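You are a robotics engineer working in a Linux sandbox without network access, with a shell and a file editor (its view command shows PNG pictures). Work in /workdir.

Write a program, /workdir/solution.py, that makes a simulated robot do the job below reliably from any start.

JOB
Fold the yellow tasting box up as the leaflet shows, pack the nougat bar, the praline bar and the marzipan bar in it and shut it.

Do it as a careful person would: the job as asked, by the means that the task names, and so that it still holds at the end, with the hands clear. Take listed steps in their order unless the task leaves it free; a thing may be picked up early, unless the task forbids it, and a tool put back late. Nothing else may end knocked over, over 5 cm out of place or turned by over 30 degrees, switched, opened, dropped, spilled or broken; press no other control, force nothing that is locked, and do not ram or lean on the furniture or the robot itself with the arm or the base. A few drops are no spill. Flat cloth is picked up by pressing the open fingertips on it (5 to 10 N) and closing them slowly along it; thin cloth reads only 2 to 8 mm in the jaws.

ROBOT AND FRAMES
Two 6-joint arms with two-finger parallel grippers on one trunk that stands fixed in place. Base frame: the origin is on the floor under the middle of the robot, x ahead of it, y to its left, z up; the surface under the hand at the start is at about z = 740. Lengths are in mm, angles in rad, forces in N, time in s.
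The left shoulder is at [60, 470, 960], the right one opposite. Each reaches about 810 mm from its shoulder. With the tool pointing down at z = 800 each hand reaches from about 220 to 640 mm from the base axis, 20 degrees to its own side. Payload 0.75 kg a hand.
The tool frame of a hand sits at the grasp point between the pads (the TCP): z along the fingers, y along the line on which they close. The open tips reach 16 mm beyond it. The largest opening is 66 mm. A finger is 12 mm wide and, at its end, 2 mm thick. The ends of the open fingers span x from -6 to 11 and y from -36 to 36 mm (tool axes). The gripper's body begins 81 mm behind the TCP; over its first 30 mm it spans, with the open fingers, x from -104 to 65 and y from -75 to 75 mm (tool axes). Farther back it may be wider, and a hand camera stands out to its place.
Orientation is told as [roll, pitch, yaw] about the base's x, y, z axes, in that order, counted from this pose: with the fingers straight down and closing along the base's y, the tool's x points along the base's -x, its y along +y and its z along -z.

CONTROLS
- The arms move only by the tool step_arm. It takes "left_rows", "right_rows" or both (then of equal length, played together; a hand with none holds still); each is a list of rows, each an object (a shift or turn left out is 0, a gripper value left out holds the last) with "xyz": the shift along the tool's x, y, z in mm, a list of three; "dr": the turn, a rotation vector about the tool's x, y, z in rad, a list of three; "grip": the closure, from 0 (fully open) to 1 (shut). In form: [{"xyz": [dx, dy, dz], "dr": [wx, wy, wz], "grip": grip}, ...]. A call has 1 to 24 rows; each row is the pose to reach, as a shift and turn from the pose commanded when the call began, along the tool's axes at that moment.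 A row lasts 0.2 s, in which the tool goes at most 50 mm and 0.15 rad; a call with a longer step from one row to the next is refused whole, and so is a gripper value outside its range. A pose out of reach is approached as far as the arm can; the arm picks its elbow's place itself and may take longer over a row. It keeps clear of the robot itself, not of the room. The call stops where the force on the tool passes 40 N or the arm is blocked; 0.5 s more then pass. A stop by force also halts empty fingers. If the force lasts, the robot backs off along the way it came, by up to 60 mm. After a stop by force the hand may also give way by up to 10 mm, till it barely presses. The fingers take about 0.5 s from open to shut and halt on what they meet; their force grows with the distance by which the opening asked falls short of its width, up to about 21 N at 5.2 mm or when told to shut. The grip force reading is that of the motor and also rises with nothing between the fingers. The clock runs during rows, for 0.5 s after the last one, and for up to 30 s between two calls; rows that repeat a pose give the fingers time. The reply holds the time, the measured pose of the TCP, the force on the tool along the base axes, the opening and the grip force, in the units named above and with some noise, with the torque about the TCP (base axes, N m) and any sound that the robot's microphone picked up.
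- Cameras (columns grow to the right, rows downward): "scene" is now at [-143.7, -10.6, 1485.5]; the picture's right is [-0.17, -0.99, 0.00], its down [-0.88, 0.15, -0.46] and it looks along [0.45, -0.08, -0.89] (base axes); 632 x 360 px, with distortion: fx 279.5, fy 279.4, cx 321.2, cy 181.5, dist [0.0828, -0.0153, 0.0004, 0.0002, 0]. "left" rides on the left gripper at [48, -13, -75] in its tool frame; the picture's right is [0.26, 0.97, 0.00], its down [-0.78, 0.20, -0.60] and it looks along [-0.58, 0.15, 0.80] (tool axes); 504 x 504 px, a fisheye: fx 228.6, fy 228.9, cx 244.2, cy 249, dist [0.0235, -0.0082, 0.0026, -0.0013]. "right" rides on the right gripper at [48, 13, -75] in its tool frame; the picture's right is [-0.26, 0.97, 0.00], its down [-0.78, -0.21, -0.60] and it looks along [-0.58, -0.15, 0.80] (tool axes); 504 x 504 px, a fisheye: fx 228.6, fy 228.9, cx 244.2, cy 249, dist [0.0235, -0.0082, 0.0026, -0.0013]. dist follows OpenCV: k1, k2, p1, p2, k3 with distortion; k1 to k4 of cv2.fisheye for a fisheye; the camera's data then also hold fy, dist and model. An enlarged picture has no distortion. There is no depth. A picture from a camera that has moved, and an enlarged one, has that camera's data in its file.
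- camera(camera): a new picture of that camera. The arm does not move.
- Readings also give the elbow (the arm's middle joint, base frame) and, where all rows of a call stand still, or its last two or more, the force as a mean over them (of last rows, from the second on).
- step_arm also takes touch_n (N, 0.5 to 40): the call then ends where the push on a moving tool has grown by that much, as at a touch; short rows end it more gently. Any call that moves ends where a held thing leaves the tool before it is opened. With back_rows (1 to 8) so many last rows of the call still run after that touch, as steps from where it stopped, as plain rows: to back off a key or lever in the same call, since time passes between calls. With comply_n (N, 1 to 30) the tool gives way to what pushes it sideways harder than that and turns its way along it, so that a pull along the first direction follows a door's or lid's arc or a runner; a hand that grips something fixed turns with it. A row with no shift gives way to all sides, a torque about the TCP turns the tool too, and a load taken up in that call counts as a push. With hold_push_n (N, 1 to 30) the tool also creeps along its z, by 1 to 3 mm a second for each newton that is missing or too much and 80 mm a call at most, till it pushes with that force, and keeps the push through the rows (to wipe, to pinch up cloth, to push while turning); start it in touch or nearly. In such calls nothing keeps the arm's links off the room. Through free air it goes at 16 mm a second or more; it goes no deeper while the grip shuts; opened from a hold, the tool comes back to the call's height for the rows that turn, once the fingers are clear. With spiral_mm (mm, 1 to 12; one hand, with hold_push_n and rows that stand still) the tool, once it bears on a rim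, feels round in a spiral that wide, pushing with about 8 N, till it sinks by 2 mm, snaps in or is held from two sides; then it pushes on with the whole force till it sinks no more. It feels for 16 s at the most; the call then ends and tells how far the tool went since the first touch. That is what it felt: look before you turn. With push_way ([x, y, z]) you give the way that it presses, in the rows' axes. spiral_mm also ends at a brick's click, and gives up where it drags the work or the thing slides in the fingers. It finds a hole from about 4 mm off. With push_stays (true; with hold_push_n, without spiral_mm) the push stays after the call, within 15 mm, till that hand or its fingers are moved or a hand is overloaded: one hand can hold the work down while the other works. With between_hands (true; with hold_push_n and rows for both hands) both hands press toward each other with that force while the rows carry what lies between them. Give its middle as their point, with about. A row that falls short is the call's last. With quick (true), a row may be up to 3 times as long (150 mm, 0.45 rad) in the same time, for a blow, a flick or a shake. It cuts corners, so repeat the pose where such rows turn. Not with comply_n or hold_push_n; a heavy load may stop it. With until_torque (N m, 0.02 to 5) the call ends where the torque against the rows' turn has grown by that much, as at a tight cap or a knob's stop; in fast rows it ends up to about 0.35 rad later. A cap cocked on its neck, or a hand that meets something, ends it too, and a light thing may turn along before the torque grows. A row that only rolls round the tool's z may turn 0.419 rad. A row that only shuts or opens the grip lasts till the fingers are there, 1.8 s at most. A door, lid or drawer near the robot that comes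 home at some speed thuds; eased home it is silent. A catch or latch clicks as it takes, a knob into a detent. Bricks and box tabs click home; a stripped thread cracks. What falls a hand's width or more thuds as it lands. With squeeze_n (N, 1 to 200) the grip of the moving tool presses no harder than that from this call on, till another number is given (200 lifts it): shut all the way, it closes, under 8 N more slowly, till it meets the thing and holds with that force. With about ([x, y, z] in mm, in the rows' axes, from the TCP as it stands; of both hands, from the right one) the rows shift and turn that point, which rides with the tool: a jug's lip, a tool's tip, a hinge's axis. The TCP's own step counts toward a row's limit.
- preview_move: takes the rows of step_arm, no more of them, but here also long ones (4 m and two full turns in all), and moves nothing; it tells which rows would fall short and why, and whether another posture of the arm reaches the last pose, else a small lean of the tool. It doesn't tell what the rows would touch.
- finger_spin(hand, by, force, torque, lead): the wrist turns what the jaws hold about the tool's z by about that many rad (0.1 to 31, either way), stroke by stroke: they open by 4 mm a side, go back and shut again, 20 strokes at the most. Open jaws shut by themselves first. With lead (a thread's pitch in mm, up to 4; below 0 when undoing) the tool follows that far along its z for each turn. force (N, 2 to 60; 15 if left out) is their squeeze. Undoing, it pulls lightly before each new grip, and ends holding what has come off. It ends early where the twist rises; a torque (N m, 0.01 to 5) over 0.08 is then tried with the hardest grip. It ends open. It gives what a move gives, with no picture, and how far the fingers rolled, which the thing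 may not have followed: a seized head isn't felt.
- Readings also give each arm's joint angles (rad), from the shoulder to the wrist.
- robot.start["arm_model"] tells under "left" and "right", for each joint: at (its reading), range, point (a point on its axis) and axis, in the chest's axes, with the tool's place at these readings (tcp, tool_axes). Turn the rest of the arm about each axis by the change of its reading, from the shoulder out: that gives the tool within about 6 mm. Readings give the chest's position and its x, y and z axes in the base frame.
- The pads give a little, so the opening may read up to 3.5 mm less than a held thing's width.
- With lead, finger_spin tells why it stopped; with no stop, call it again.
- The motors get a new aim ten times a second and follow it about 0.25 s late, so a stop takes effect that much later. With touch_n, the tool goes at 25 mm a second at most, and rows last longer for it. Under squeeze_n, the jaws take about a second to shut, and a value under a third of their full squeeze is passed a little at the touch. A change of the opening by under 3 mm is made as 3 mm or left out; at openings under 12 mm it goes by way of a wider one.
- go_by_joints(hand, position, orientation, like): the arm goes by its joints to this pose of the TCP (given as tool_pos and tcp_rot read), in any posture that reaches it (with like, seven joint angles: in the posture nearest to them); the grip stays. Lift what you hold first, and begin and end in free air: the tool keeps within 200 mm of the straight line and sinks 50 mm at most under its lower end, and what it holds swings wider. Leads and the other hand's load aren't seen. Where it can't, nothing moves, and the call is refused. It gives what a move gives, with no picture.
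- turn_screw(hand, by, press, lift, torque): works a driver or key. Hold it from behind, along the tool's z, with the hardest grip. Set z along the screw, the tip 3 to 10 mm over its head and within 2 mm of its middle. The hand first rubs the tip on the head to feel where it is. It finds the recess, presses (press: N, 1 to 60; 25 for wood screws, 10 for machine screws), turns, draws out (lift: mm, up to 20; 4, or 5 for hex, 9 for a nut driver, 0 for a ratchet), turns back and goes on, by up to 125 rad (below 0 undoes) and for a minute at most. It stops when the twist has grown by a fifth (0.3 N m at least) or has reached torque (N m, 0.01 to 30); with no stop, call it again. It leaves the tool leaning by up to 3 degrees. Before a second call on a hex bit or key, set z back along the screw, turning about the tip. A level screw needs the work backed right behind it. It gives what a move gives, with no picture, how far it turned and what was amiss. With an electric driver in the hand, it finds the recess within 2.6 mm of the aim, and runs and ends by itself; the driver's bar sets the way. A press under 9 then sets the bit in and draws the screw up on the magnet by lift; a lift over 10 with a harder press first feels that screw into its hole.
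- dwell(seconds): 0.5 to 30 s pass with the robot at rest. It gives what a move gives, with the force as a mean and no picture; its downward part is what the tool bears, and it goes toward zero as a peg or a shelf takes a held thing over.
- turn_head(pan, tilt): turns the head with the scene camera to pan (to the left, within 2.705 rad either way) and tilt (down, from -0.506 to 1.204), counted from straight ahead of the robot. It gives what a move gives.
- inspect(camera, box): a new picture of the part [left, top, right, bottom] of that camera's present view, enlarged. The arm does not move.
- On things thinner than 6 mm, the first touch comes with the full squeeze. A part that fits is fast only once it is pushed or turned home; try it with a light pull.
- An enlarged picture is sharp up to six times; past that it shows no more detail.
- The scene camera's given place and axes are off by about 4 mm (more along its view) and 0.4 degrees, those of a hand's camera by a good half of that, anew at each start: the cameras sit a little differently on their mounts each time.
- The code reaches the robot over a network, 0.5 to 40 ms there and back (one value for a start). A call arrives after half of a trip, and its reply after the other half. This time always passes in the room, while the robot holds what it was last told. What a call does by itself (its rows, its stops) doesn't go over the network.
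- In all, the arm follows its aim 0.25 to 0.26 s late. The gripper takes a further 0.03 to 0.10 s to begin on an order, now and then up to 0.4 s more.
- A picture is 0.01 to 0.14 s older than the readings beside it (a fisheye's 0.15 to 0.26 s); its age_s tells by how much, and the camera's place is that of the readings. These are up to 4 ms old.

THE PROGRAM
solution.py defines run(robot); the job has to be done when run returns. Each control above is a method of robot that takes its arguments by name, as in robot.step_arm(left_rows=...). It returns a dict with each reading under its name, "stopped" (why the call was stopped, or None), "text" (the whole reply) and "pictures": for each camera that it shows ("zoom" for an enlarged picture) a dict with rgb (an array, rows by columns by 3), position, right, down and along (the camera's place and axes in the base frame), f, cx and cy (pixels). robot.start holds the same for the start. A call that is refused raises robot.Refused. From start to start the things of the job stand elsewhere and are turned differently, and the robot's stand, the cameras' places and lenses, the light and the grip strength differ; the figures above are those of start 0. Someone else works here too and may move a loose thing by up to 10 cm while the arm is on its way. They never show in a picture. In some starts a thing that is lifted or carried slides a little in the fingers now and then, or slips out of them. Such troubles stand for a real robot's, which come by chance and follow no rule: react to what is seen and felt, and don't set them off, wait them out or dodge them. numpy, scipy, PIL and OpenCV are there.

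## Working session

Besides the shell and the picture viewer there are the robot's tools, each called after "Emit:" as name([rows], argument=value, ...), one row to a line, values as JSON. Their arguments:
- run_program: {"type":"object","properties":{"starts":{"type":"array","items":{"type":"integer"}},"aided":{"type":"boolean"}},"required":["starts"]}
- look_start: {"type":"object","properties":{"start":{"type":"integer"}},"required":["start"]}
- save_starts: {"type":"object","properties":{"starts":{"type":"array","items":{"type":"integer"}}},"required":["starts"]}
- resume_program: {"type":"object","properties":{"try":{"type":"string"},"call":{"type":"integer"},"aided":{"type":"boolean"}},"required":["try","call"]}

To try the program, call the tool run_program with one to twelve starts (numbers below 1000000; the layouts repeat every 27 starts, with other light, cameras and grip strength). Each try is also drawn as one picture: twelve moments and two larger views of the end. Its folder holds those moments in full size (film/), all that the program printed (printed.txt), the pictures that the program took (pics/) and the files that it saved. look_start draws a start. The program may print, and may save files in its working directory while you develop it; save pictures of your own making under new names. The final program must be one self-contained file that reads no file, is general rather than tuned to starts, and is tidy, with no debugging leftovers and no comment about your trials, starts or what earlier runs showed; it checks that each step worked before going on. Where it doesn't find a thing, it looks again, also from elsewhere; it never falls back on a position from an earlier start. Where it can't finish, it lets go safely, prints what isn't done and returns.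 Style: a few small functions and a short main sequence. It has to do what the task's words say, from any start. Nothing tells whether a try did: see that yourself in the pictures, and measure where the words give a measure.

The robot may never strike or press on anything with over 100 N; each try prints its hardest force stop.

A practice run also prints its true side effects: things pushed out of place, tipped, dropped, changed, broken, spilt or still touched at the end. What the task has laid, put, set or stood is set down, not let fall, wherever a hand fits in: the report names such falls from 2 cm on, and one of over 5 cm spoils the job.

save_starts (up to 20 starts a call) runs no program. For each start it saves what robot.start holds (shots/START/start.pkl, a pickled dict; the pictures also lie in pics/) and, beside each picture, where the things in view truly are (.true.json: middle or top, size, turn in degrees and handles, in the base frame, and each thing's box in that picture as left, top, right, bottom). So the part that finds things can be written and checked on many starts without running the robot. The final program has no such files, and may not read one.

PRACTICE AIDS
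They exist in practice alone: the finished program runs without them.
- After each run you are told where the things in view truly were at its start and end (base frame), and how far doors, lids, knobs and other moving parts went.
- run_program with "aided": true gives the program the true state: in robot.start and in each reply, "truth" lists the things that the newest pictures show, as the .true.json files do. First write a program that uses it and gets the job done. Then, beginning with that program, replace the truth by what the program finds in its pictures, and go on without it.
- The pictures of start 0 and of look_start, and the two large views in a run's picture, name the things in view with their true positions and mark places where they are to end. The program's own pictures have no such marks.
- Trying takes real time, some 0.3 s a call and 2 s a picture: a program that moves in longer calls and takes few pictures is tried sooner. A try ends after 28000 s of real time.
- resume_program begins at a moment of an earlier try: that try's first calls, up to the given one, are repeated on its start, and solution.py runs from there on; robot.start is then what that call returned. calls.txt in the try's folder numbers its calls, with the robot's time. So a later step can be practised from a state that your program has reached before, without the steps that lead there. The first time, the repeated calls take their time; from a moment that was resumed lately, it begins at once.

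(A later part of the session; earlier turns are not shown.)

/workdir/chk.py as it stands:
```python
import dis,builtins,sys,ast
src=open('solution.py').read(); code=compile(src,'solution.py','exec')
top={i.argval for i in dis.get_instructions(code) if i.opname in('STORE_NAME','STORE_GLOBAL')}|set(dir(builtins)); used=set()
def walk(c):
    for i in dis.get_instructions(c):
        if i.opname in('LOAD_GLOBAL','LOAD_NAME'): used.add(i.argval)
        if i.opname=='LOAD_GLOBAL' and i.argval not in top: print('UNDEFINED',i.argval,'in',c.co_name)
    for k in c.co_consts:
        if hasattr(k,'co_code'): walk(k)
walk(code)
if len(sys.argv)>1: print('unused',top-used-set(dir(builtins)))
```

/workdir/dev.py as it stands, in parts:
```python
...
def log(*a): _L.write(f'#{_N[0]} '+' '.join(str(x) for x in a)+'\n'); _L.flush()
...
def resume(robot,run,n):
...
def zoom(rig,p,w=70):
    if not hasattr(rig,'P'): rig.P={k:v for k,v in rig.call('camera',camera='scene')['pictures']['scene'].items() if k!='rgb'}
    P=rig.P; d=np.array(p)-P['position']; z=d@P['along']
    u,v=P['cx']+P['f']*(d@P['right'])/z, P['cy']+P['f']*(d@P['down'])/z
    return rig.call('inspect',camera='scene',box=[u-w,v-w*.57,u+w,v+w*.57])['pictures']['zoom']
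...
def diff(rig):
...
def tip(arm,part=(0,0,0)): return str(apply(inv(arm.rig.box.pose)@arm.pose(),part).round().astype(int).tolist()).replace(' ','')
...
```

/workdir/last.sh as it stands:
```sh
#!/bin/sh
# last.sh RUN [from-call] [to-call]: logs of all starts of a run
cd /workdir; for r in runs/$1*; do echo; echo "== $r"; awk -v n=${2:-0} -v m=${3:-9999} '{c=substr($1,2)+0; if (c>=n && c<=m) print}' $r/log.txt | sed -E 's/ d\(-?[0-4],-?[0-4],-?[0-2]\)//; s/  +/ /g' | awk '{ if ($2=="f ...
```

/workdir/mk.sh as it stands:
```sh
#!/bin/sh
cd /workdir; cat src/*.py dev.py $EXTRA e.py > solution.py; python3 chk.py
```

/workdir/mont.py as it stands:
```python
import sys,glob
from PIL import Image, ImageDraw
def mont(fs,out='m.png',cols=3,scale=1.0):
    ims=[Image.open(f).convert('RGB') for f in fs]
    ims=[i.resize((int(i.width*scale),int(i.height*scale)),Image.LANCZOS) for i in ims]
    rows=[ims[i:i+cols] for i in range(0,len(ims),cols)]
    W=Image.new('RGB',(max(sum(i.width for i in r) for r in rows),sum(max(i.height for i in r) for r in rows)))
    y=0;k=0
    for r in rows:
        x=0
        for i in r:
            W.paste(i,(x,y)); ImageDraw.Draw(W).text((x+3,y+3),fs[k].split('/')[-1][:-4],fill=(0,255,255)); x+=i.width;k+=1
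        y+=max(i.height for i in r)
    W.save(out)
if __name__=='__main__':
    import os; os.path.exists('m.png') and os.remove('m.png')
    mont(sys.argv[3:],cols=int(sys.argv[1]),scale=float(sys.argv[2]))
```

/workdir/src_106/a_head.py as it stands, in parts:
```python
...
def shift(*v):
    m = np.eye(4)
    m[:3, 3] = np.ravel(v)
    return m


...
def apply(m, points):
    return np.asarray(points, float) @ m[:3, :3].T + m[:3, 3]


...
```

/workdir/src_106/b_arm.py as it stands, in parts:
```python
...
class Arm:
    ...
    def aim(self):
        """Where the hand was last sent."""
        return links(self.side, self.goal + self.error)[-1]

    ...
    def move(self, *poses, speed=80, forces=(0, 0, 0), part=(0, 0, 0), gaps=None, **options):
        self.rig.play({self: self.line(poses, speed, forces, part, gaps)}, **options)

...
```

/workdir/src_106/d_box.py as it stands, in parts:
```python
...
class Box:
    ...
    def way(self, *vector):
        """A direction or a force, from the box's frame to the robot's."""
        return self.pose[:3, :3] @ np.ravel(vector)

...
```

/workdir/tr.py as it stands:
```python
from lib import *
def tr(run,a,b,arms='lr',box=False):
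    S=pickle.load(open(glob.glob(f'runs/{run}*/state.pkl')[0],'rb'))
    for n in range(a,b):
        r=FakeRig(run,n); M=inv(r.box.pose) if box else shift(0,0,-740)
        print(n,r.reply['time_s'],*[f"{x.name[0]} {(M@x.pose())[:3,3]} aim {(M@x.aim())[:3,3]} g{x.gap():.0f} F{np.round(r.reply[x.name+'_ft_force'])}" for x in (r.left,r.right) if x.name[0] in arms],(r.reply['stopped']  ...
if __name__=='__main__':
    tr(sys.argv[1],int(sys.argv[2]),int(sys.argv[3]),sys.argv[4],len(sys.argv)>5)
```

View /workdir/runs/106_start34/film.png

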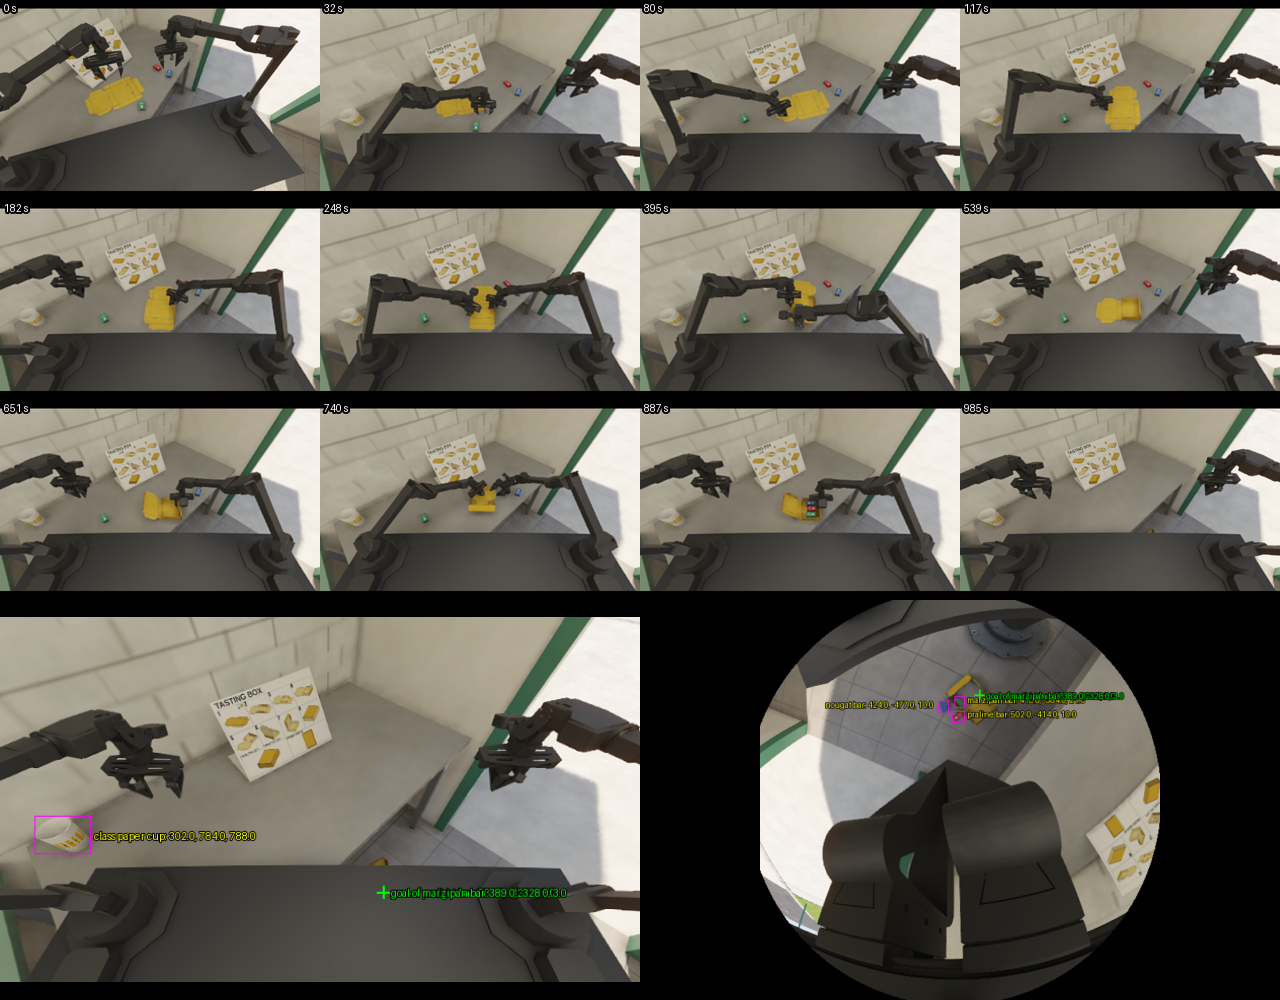

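```bash
cd /workdir && python3 tr.py 106_start34 560 582 lr b | cut -c1-200; grep -n "click" runs/106_start34/log.txt; W=500 ./last.sh 106_start34 235 330
```

```text
560 901.3 l [-84.7 457.4 243.2] aim [-83.6 457.3 240. ] g42 F[ 7. -4.  1.] r [ -81.7 -342.3  246.9] aim [ -82.9 -342.7  240. ] g31 F[8. 3. 2.] 
561 906.9 l [-84.8 457.4 243.2] aim [-83.6 457.3 240. ] g42 F[ 8. -2.  1.] r [ -15.6 -133.1  111.2] aim [  0. -79.  80.] g0 F[-6. -4.  4.] 
562 908.8 l [-84.8 457.4 243.2] aim [-83.6 457.3 240. ] g42 F[ 8. -3.  0.] r [  0.9 -80.3  79.2] aim [  0. -79.  80.] g0 F[-8. -5.  4.] 
563 908.8 l [-85.  460.2 243.2] aim [-83.8 460.1 240. ] g42 F[ 8. -3.  0.] r [  2.2 -72.4  79.8] aim [  1.2 -71.1  80.7] g0 F[-8. -5.  4.] 
564 910.3 l [-85.  460.2 243.2] aim [-83.8 460.1 240. ] g42 F[ 8. -2.  0.] r [ -0.6 -49.2  41.4] aim [  0. -49.  42.] g0 F[-7. -3.  5.] 
565 911.6 l [-85.  460.2 243.2] aim [-83.8 460.1 240. ] g42 F[ 8. -3.  1.] r [ -4.6 -48.9  37.2] aim [ -0. -49.  42.] g0 F[ 5. -2. 19.] 
566 914.6 l [  1.6 269.5  89.7] aim [  0. 270.  90.] g66 F[-6.  3.  3.] r [ -4.8 -48.8  37. ] aim [ -0. -49.  42.] g0 F[ 6. -2. 19.] 
567 914.6 l [  7.3 269.7  88.7] aim [  5.7 270.1  89. ] g66 F[-6.  3.  3.] r [ -3.9 -49.5  37. ] aim [  0.9 -49.7  42. ] g0 F[ 6. -2. 19.] 
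568 916.9 l [  1.4 181.8  31.3] aim [  0.  182.   31.7] g66 F[-5.  6.  5.] r [ -4.1 -49.5  36.9] aim [  0.9 -49.7  42. ] g0 F[ 6. -1. 19.] 
569 920.6 l [-4.7 54.  66.3] aim [ 0.  57.5 69.1] g66 F[-6.  9.  5.] r [ -4.2 -49.5  36.7] aim [  0.9 -49.7  42. ] g0 F[ 5. -2. 19.] 
570 920.6 l [-5.3 50.2 66.3] aim [-0.6 53.7 69. ] g66 F[-6.  9.  5.] r [ -3.8 -51.3  36.7] aim [  1.3 -51.4  42. ] g0 F[ 5. -2. 19.] 
571 922.5 l [-4.2 35.3 46.2] aim [-0.  36.4 50. ] g66 F[-7. 10.  4.] r [ -4.1 -51.4  36.6] aim [  1.3 -51.4  42. ] g0 F[ 5. -1. 18.] 
572 925.1 l [-4.4 35.3 45.1] aim [-0.  36.4 50. ] g66 F[-4.  7.  2.] r [   3.5 -145.3  125.4] aim [   1.3 -146.4  122. ] g0 F[ 8.  4. -6.] 
573 930.4 l [-4.4 35.3 45.1] aim [-0.  36.4 50. ] g66 F[-5.  7.  2.] r [   1.8 -150.2  101.5] aim [   0.  -151.6   89.3] g0 F[-2. -2. -6.] 
574 933.0 l [-4.4 35.3 45.1] aim [-0.  36.4 50. ] g66 F[-5.  6.  2.] r [   2.  -150.8   93.2] aim [   0.  -151.6   89.3] g0 F[-2. -1. -6.] 
575 934.7 l [-4.4 35.3 45.1] aim [-0.  36.4 50. ] g66 F[-5.  6.  2.] r [ -0.5 -94.3  51.7] aim [  0.  -93.6  52.3] g0 F[-7. -6.  3.] 
576 934.7 l [-4.4 35.3 45.1] aim [-0.  36.4 50. ] g66 F[-5.  6.  2.] r [ -0.5 -94.3  51.7] aim [  0.  -93.6  52.3] g0 F[-7. -6.  3.] 
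577 935.6 l [-4.7 35.7 42.9] aim [-4.4 35.3 45.1] g66 F[-9.  9.  1.] r [ -0.5 -94.3  51.7] aim [  0.  -93.6  52.3] g0 F[-7. -6.  3.] 
578 936.8 l [-4.5 35.3 43.3] aim [-4.4 35.3 45.1] g66 F[-9. 10.  3.] r [ -0.5 -94.3  51.7] aim [  0.  -93.6  52.3] g0 F[-8. -6.  4.] 
579 937.6 l [-4.5 35.3 43.3] aim [-4.4 35.3 45.1] g66 F[-8.  9.  2.] r [  0.2 -94.8  51.4] aim [ -0.5 -94.3  51.7] g0 F[ 5.  3. -0.] 
580 938.7 l [-4.5 35.3 43.3] aim [-4.4 35.3 45.1] g66 F[-8. 10.  2.] r [  0.7 -94.3  51.5] aim [ -0.5 -94.3  51.7] g0 F[6. 4. 0.] 
581 939.9 l [-4.  49.1 82.7] aim [-4.2 49.1 86.7] g66 F[  8. -11.  -4.] r [  0.7 -94.3  51.5] aim [ -0.5 -94.3  51.7] g0 F[6. 4. 0.] 
98:#302 TXT heard: click, click

== runs/106_start34
 | look r [-2,1,-4] 0.01 421,5,-90 LS=88 RFE=86/94 (86,1)/(85,6) (66,1)/(66,3) | held (-25, 25) [-28,26,4] (-3,26)/(-2,28) | peek 424,12,-89 d(-7,-10,-0) FW=91/0 LS=80 LFE=92 RFE=92 (61,19)/(62,22) | peek NEAR 7 cam-finger 248 | survey 0.03 425,12,-89 d(-8,-5,-0) LFE=83 RFE=86
#255 bend_inner_wall | look l [1,0,0] 0.01 425,12,-89 d(-8,-5,-1) FW=47 | held (-25, 25) [-27,25,4] | look r [-2,1,3] 0.02 424,15,-90 d(-5,-4,0) | look r [2,0,1] 0.02 426,15,-84 d(-3,-5,-2) IW=51/43 FW=38 | peek NEAR 9 rail-dummy 264 | survey 0.04 427,15,-84 d(-8,-5,-0)
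#273 lock_front | look l [0,0,-1] 0.01 427,15,-84 d(-8,-5,-0) IW=51/43 | held (-25, 25) [-27,24,3] | look r [-3,0,0] 0.01 426,18,-84 d(-6,-5,-1) IW=51/42 | look l [2,-2,0] 0.02 424,23,-85 tilt1 d(-5,-6,-0) RFE=90 IW=120/110 FW=91 WT=59/70 RS=87 LFE=90 LS=87
#302 TXT heard: click, click | survey 0.02 424,26,-85 d(-6,-5,0) WT=84
#307 MARK after 4 fold_front t 511.6 real 662
#308 bar nougat [ 543. -273.] nou(546,-268,750,-113) pra(638,-196,750,121) mar(319,388,750,125)
#310 slide | look r [1,-2,-4] 0.03 424,26,-85 d(-6,-3,-0) IW=95 | survey 0.03 390,-52,0 d(-5,-6,1) WT=81/88 IW=97/91
#323 raise_back | look r [-1,2,0] 0.01 390,-52,0 WT=81/88 IW=97/91 | look l [0,2,-1] 0.01 391,-52,0 d(-4,-5,0) WT=82/88 IW=99/91
```

```bash
cd /workdir && ls runs/106_start34/pics | tail -30 | tr '\n' ' '; sed -n '570,577p' runs/106_start34/calls.txt | cut -c1-300
```

```text
619_left.json 619_left.png 622_left.json 622_left.png 629_right.json 629_right.png 638_zoom.json 638_zoom.png 639_zoom.json 639_zoom.png 640_zoom.json 640_zoom.png 641_zoom.json 641_zoom.png 642_zoom.json 642_zoom.png 645_right.json 645_right.png 656_zoom.json 656_zoom.png 657_zoom.json 657_zoom.png 658_zoom.json 658_zoom.png 659_zoom.json 659_zoom.png 660_zoom.json 660_zoom.png 662_zoom.json 662_zoom.png 570 920.7 s camera
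571 922.5 s step_arm
572 925.1 s step_arm
573 930.4 s step_arm
574 933.0 s step_arm
575 934.7 s step_arm
576 934.8 s camera
577 935.6 s step_arm
```

```bash
cd /workdir && python3 mont.py 3 0.9 runs/106_start34/pics/619_left.png runs/106_start34/pics/622_left.png runs/106_start34/pics/629_right.png runs/106_start34/pics/640_zoom.png runs/106_start34/pics/645_right.png runs/106_start34/pics/639_zoom.png
```

```text
(no output)
```

View /workdir/m.png

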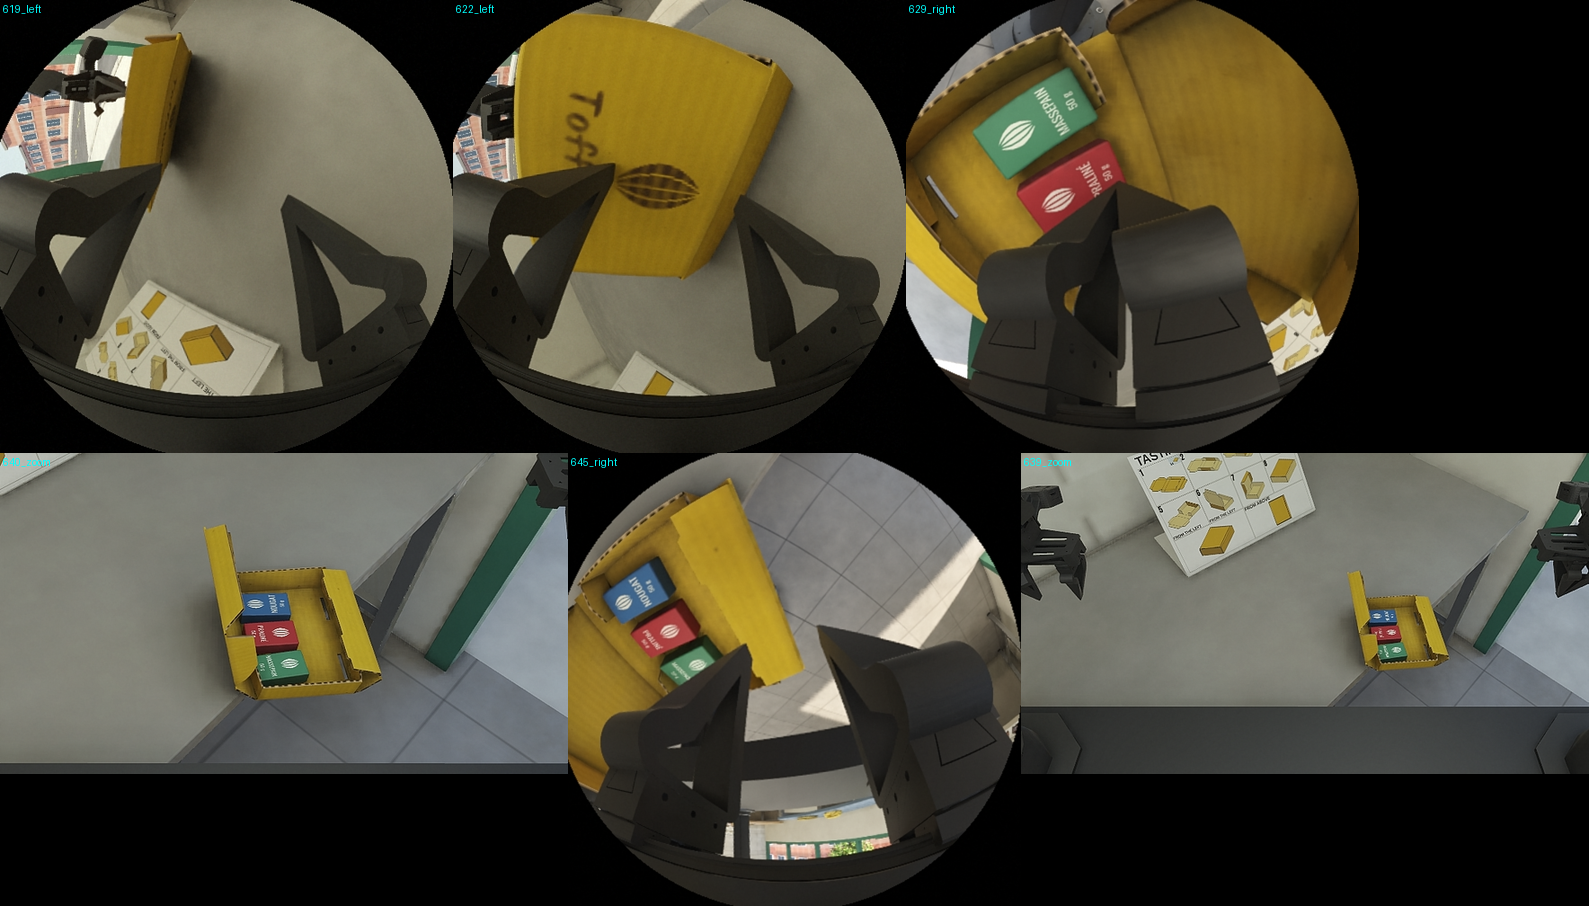

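```bash
cd /workdir && cat > e.py <<'E'
def experiment(robot):
    rig=resume(robot,'106_start34',571); box,left,right=rig.box,rig.left,rig.right
    def z(tag):
        zoom(rig,apply(box.pose,[0,-40,30]),45); log('  peek',tag,diff(rig),tip(right))
    z('start')
    a=right.aim()
    right.move(a); z('eased')
    for t in .33,.66,1:
        right.move(shift(10*t*Z)@a@shift(-40*t*Z)); z(t)
    right.move(shift(box.way(0,-95,80))@a); z('away')
E
./mk.sh; for r in runs/10[56]_*; do n=$(grep -n "shut_lid" $r/log.txt | head -1 | sed -E 's/.*#([0-9]+).*/\1/'); [ -n "$n" ] && echo $r $(python3 tr.py $(basename $r) $((n+9)) $((n+12)) r b | cut -c1-90); done
```

```text
runs/105_start27 513 827.4 r [ -5. -46.5 38. ] aim [ -0. -47.3 42. ] g0 F[ 6. -1. 21.] 514 827.4 r [ -3.9 -50.4 38. ] aim [ 1. -51.2 42. ] g0 F[ 6. -1. 21.] 515 829.3 r [ -3.8 -50.7 37.8] aim [ 1. -51.2 42. ] g0 F[ 6. -4. 19.]
runs/105_start28 528 873.1 r [ -5.1 -47.3 36.4] aim [ 0.5 -47.4 42. ] g0 F[ 8. 1. 18.] 529 873.1 r [ -4.1 -50.5 36.4] aim [ 1.4 -50.6 42. ] g0 F[ 8. 1. 18.] 530 875.0 r [ -4.2 -50.6 36.1] aim [ 1.4 -50.6 42. ] g0 F[ 8. -1. 18.]
runs/105_start29 531 857.1 r [ -2.6 -47. 39.4] aim [ 1. -49.5 42. ] g0 F[ 9. -0. 21.] 532 860.9 r [ -2.8 -46.9 39.3] aim [ 1. -49.5 42. ] g0 F[ 9. 0. 21.] 533 860.9 r [ -3.1 -48.4 39.3] aim [ 0.8 -51. 42. ] g0 F[ 9. 0. 21.]
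runs/105_start30 535 849.9 r [ -4.6 -46.1 38.4] aim [ -0. -46.3 42. ] g0 F[ 8. 0. 21.] 536 849.9 r [ -3.6 -48.9 38.4] aim [ 1. -49. 42.] g0 F[ 8. 0. 21.] 537 851.7 r [ -3.6 -49.1 38.2] aim [ 1. -49. 42.] g0 F[ 7. -2. 20.]
runs/105_start32 574 893.6 r [ -3.2 -49.5 38.2] aim [ 1.2 -49.3 42. ] g0 F[ 6. 0. 22.] 575 893.6 r [ -3.1 -50.7 38.2] aim [ 1.3 -50.6 42. ] g0 F[ 6. 0. 22.] 576 895.5 r [ -3.1 -50.7 38.1] aim [ 1.3 -50.6 42. ] g0 F[ 7. -2. 22.]
runs/105_start33 553 883.9 r [ -4.7 -46.7 38.2] aim [ -0.2 -47.3 42. ] g0 F[ 6. -0. 22.] 554 883.9 r [ -3.8 -51. 38.2] aim [ 0.8 -51.6 42. ] g0 F[ 6. -0. 22.] 555 885.7 r [ -3.8 -51. 38.2] aim [ 0.8 -51.6 42. ] g0 F[ 6. -2. 22.]
runs/105_start37 569 881.2 r [ -3.5 -48.7 39.6] aim [ -0.1 -49.1 42. ] g0 F[ 9. -0. 20.] 570 881.2 r [ -2.7 -48.9 39.6] aim [ 0.6 -49.4 42. ] g0 F[ 9. -0. 20.] 571 883.0 r [ -2.7 -49. 39.5] aim [ 0.6 -49.4 42. ] g0 F[ 9. -1. 20.]
runs/106_start34 569 920.6 r [ -4.2 -49.5 36.7] aim [ 0.9 -49.7 42. ] g0 F[ 5. -2. 19.] 570 920.6 r [ -3.8 -51.3 36.7] aim [ 1.3 -51.4 42. ] g0 F[ 5. -2. 19.] 571 922.5 r [ -4.1 -51.4 36.6] aim [ 1.3 -51.4 42. ] g0 F[ 5. -1. 18.]
runs/106_start36 532 855.3 r [ -3.2 -48.1 38.5] aim [ 0.9 -48.1 42. ] g0 F[ 5. -0. 23.] 533 855.3 r [ -3.6 -50. 38.5] aim [ 0.5 -49.8 42. ] g0 F[ 5. -0. 23.] 534 857.1 r [ -3.6 -50.1 38.4] aim [ 0.5 -49.8 42. ] g0 F[ 6. -0. 22.]
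runs/106_start38 581 940.8 r [ -5.6 -46.4 37. ] aim [ 0.2 -47.3 42. ] g0 F[ 8. 1. 19.] 582 940.8 r [ -4.8 -50.2 37. ] aim [ 1. -51.1 42. ] g0 F[ 8. 1. 19.] 583 942.7 r [ -4.8 -50.3 36.8] aim [ 1. -51.1 42. ] g0 F[ 8. -0. 18.]
runs/106_start39 540 866.6 r [ -3.8 -46.6 38.1] aim [ 0.3 -48.3 42. ] g0 F[ 7. 1. 20.] 541 866.6 r [ -3.5 -48.6 38.1] aim [ 0.6 -50.2 42. ] g0 F[ 7. 1. 20.] 542 868.4 r [ -3.4 -48.7 37.9] aim [ 0.6 -50.2 42. ] g0 F[ 7. -2. 21.]
runs/106_start40 560 899.4 r [ -4. -47.5 37.6] aim [ 0.5 -48.3 42. ] g0 F[ 7. 2. 20.] 561 903.2 r [ -4.3 -47.5 37.5] aim [ 0.5 -48.3 42. ] g0 F[ 5. -1. 20.] 562 903.2 r [ -3.3 -47.6 37.5] aim [ 1.5 -48.5 42. ] g0 F[ 5. -1. 20.]
runs/106_start59 559 887.1 r [ -5. -48.8 36.8] aim [ 0.7 -48.9 42. ] g0 F[ 6. -1. 19.] 560 887.1 r [ -5.3 -50.2 36.8] aim [ 0.4 -50.3 42. ] g0 F[ 6. -1. 19.] 561 888.9 r [ -5.2 -50.2 36.6] aim [ 0.4 -50.3 42. ] g0 F[ 6. -3. 19.]
```

Emit:
resume_program(try="106_start34", call=571, aided=true)

```text
start 34: the program ran to its end; ended at 928 s after 12 calls; force stops 0; side effects: tasting roll is still touched; tasting lid is still touched; picture: runs/107_start34/film.png
truly, at the start (base frame, mm): yellow tasting box middle [479.0, 103.0, 741.0], turned 15.0 degrees; nougat bar middle [546.0, -268.0, 750.0], turned -113.0 degrees; yellow tasting box inside top [478.0, 105.0, 743.0], turned 15.0 degrees; praline bar middle [638.0, -196.0, 750.0], turned 121.0 degrees; marzipan bar middle [323.0, -6.0, 750.0], turned 88.0 degrees; yellow tasting box left side middle [382.0, 77.0, 741.0], turned to 0.0 degrees (shut 90.0, open 0.0); yellow tasting box left back ear middle [361.0, 153.0, 741.0], turned to 0.0 degrees (shut 90.0, open 0.0); yellow tasting box left front ear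 middle [404.0, -1.0, 741.0], turned to 0.0 degrees (shut 90.0, open 0.0); yellow tasting box left lid wing middle [349.0, 231.0, 741.0], turned to 0.0 degrees (shut 90.0, open 0.0); yellow tasting box back wall middle [457.0, 181.0, 741.0], turned to -0.0 degrees (shut 90.0, open 0.0); yellow tasting box front wall middle [500.0, 26.0, 741.0], turned to -0.0 degrees (shut 90.0, open 0.0); yellow tasting box wall top middle [506.0, 5.0, 741.0], turned to -0.0 degrees (shut 90.0, open 0.0); yellow tasting box lid middle [437.0, 253.0, 741.0], turned to -0.0 degrees (shut 90.0, open 0.0); yellow tasting box inner wall middle [511.0, -16.0, 741.0], turned to 0.0 degrees (shut 90.0, open 0.0); yellow tasting box right side middle [575.0, 130.0, 741.0], turned to 0.0 degrees (shut 90.0, open 0.0); yellow tasting box right back ear middle [554.0, 206.0, 741.0], turned to 0.0 degrees (shut 90.0, open 0.0)
truly, at the end (base frame, mm): yellow tasting box middle [393.0, -187.0, 788.0], turned -1.0 degrees; nougat bar middle [440.0, -161.0, 775.0], turned -3.0 degrees; yellow tasting box inside top [393.0, -184.0, 787.0], turned -1.0 degrees; praline bar middle [396.0, -159.0, 773.0], turned 179.0 degrees; marzipan bar middle [350.0, -159.0, 774.0], turned -178.0 degrees; yellow tasting box wall top middle [393.0, -209.0, 868.0], turned to 58.6 degrees (shut 90.0, open 0.0); yellow tasting box front wall middle [393.0, -219.0, 851.0], turned to 64.8 degrees (shut 90.0, open 0.0); yellow tasting box inner wall middle [393.0, -194.0, 854.0], turned to 60.7 degrees (shut 90.0, open 0.0); yellow tasting box left front ear middle [333.0, -210.0, 846.0], turned to 86.1 degrees (shut 90.0, open 0.0); yellow tasting box lid middle [396.0, -78.0, 796.0], turned to 43.6 degrees (shut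 90.0, open 0.0); yellow tasting box lid flap middle [396.0, -51.0, 855.0], turned to 56.0 degrees (shut 90.0, open 0.0); yellow tasting box right front ear middle [453.0, -212.0, 846.0], turned to 86.1 degrees (shut 90.0, open 0.0); yellow tasting box left lid wing middle [320.0, -86.0, 805.0], turned to 95.5 degrees (shut 90.0, open 0.0); yellow tasting box right lid wing middle [472.0, -89.0, 805.0], turned to 92.9 degrees (shut 90.0, open 0.0); yellow tasting box left side middle [311.0, -171.0, 800.0], turned to 86.5 degrees (shut 90.0, open 0.0); yellow tasting box right side middle [476.0, -174.0, 800.0], turned to 86.5 degrees (shut 90.0, open 0.0)
truly, parts that move: yellow tasting box left side turns from 90 (shut) to 0 (open) degrees: 0 at the start, -0.1 to 136.5 on the way, 86.5 at the end; yellow tasting box left back ear turns from 90 (shut) to 0 (open) degrees: 0 at the start, -4.7 to 149 on the way, 88.6 at the end; yellow tasting box left front ear turns from 90 (shut) to 0 (open) degrees: 0 at the start, -4.8 to 147.1 on the way, 86.1 at the end; yellow tasting box left lid wing turns from 90 (shut) to 0 (open) degrees: 0 at the start, -0.1 to 162.2 on the way, 95.5 at the end; yellow tasting box back wall turns from 90 (shut) to 0 (open) degrees: -0 at the start, -0.3 to 90.7 on the way, 80.6 at the end; yellow tasting box front wall turns from 90 (shut) to 0 (open) degrees: -0 at the start, -0.1 to 90.9 on the way, 64.8 at the end; yellow tasting box wall top turns from 90 (shut) to 0 (open) degrees: -0 at the start, -0 to 87.6 on the way, 58.6 at the end; yellow tasting box lid turns from 90 (shut) to 0 (open) degrees: -0 at the start, -0.2 to 71.5 on the way, 43.6 at the end
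```

```bash
cd /workdir && cat runs/107_start34/log.txt | cut -c1-200; python3 mont.py 3 0.85 $(ls runs/107_start34/pics/*zoom.png | tail -6)
```

```text
#573   peek start 388,-53,0 d(-6,-5,-1) WT=88 FW=91 flap=57/63 IW=93 lid=67/30 BW=91 LFE=90 RFE=90 LBE=90 RBE=90/83 LLW=96/103 [-4,-51,37]
#575   peek eased 391,-53,-1 tilt4 d(-9,-5,0) flap=56/63 lid=72/30 RBE=90/83 LLW=96/103 [-1,-50,45]
#577   peek 0.33 394,-68,-1 tilt7 d(-12,10,0) flap=56/63 lid=72/30 LLW=96/103 [2,-61,51]
#579   peek 0.66 395,-86,-2 tilt12 d(-13,28,1) WT=80/88 IW=99/91 flap=56/63 BW=85/95 lid=71/30 LLW=96/103 [2,-74,61]
#581   peek 1 395,-103,-2 tilt17 d(-13,45,1) WT=75/88 IW=104/91 BW=81/95 lid=65/30 flap=56/63 LLW=96/103 [3,-87,70]
#583   peek away 393,-186,-1 tilt49 d(-11,128,0) WT=59/88 FW=65/89 IW=61/91 LFE=86 lid=44/30 flap=56/63 RFE=86 LLW=96/103 RLW=93 LS=86 RS=86 [4,-145,125]
```

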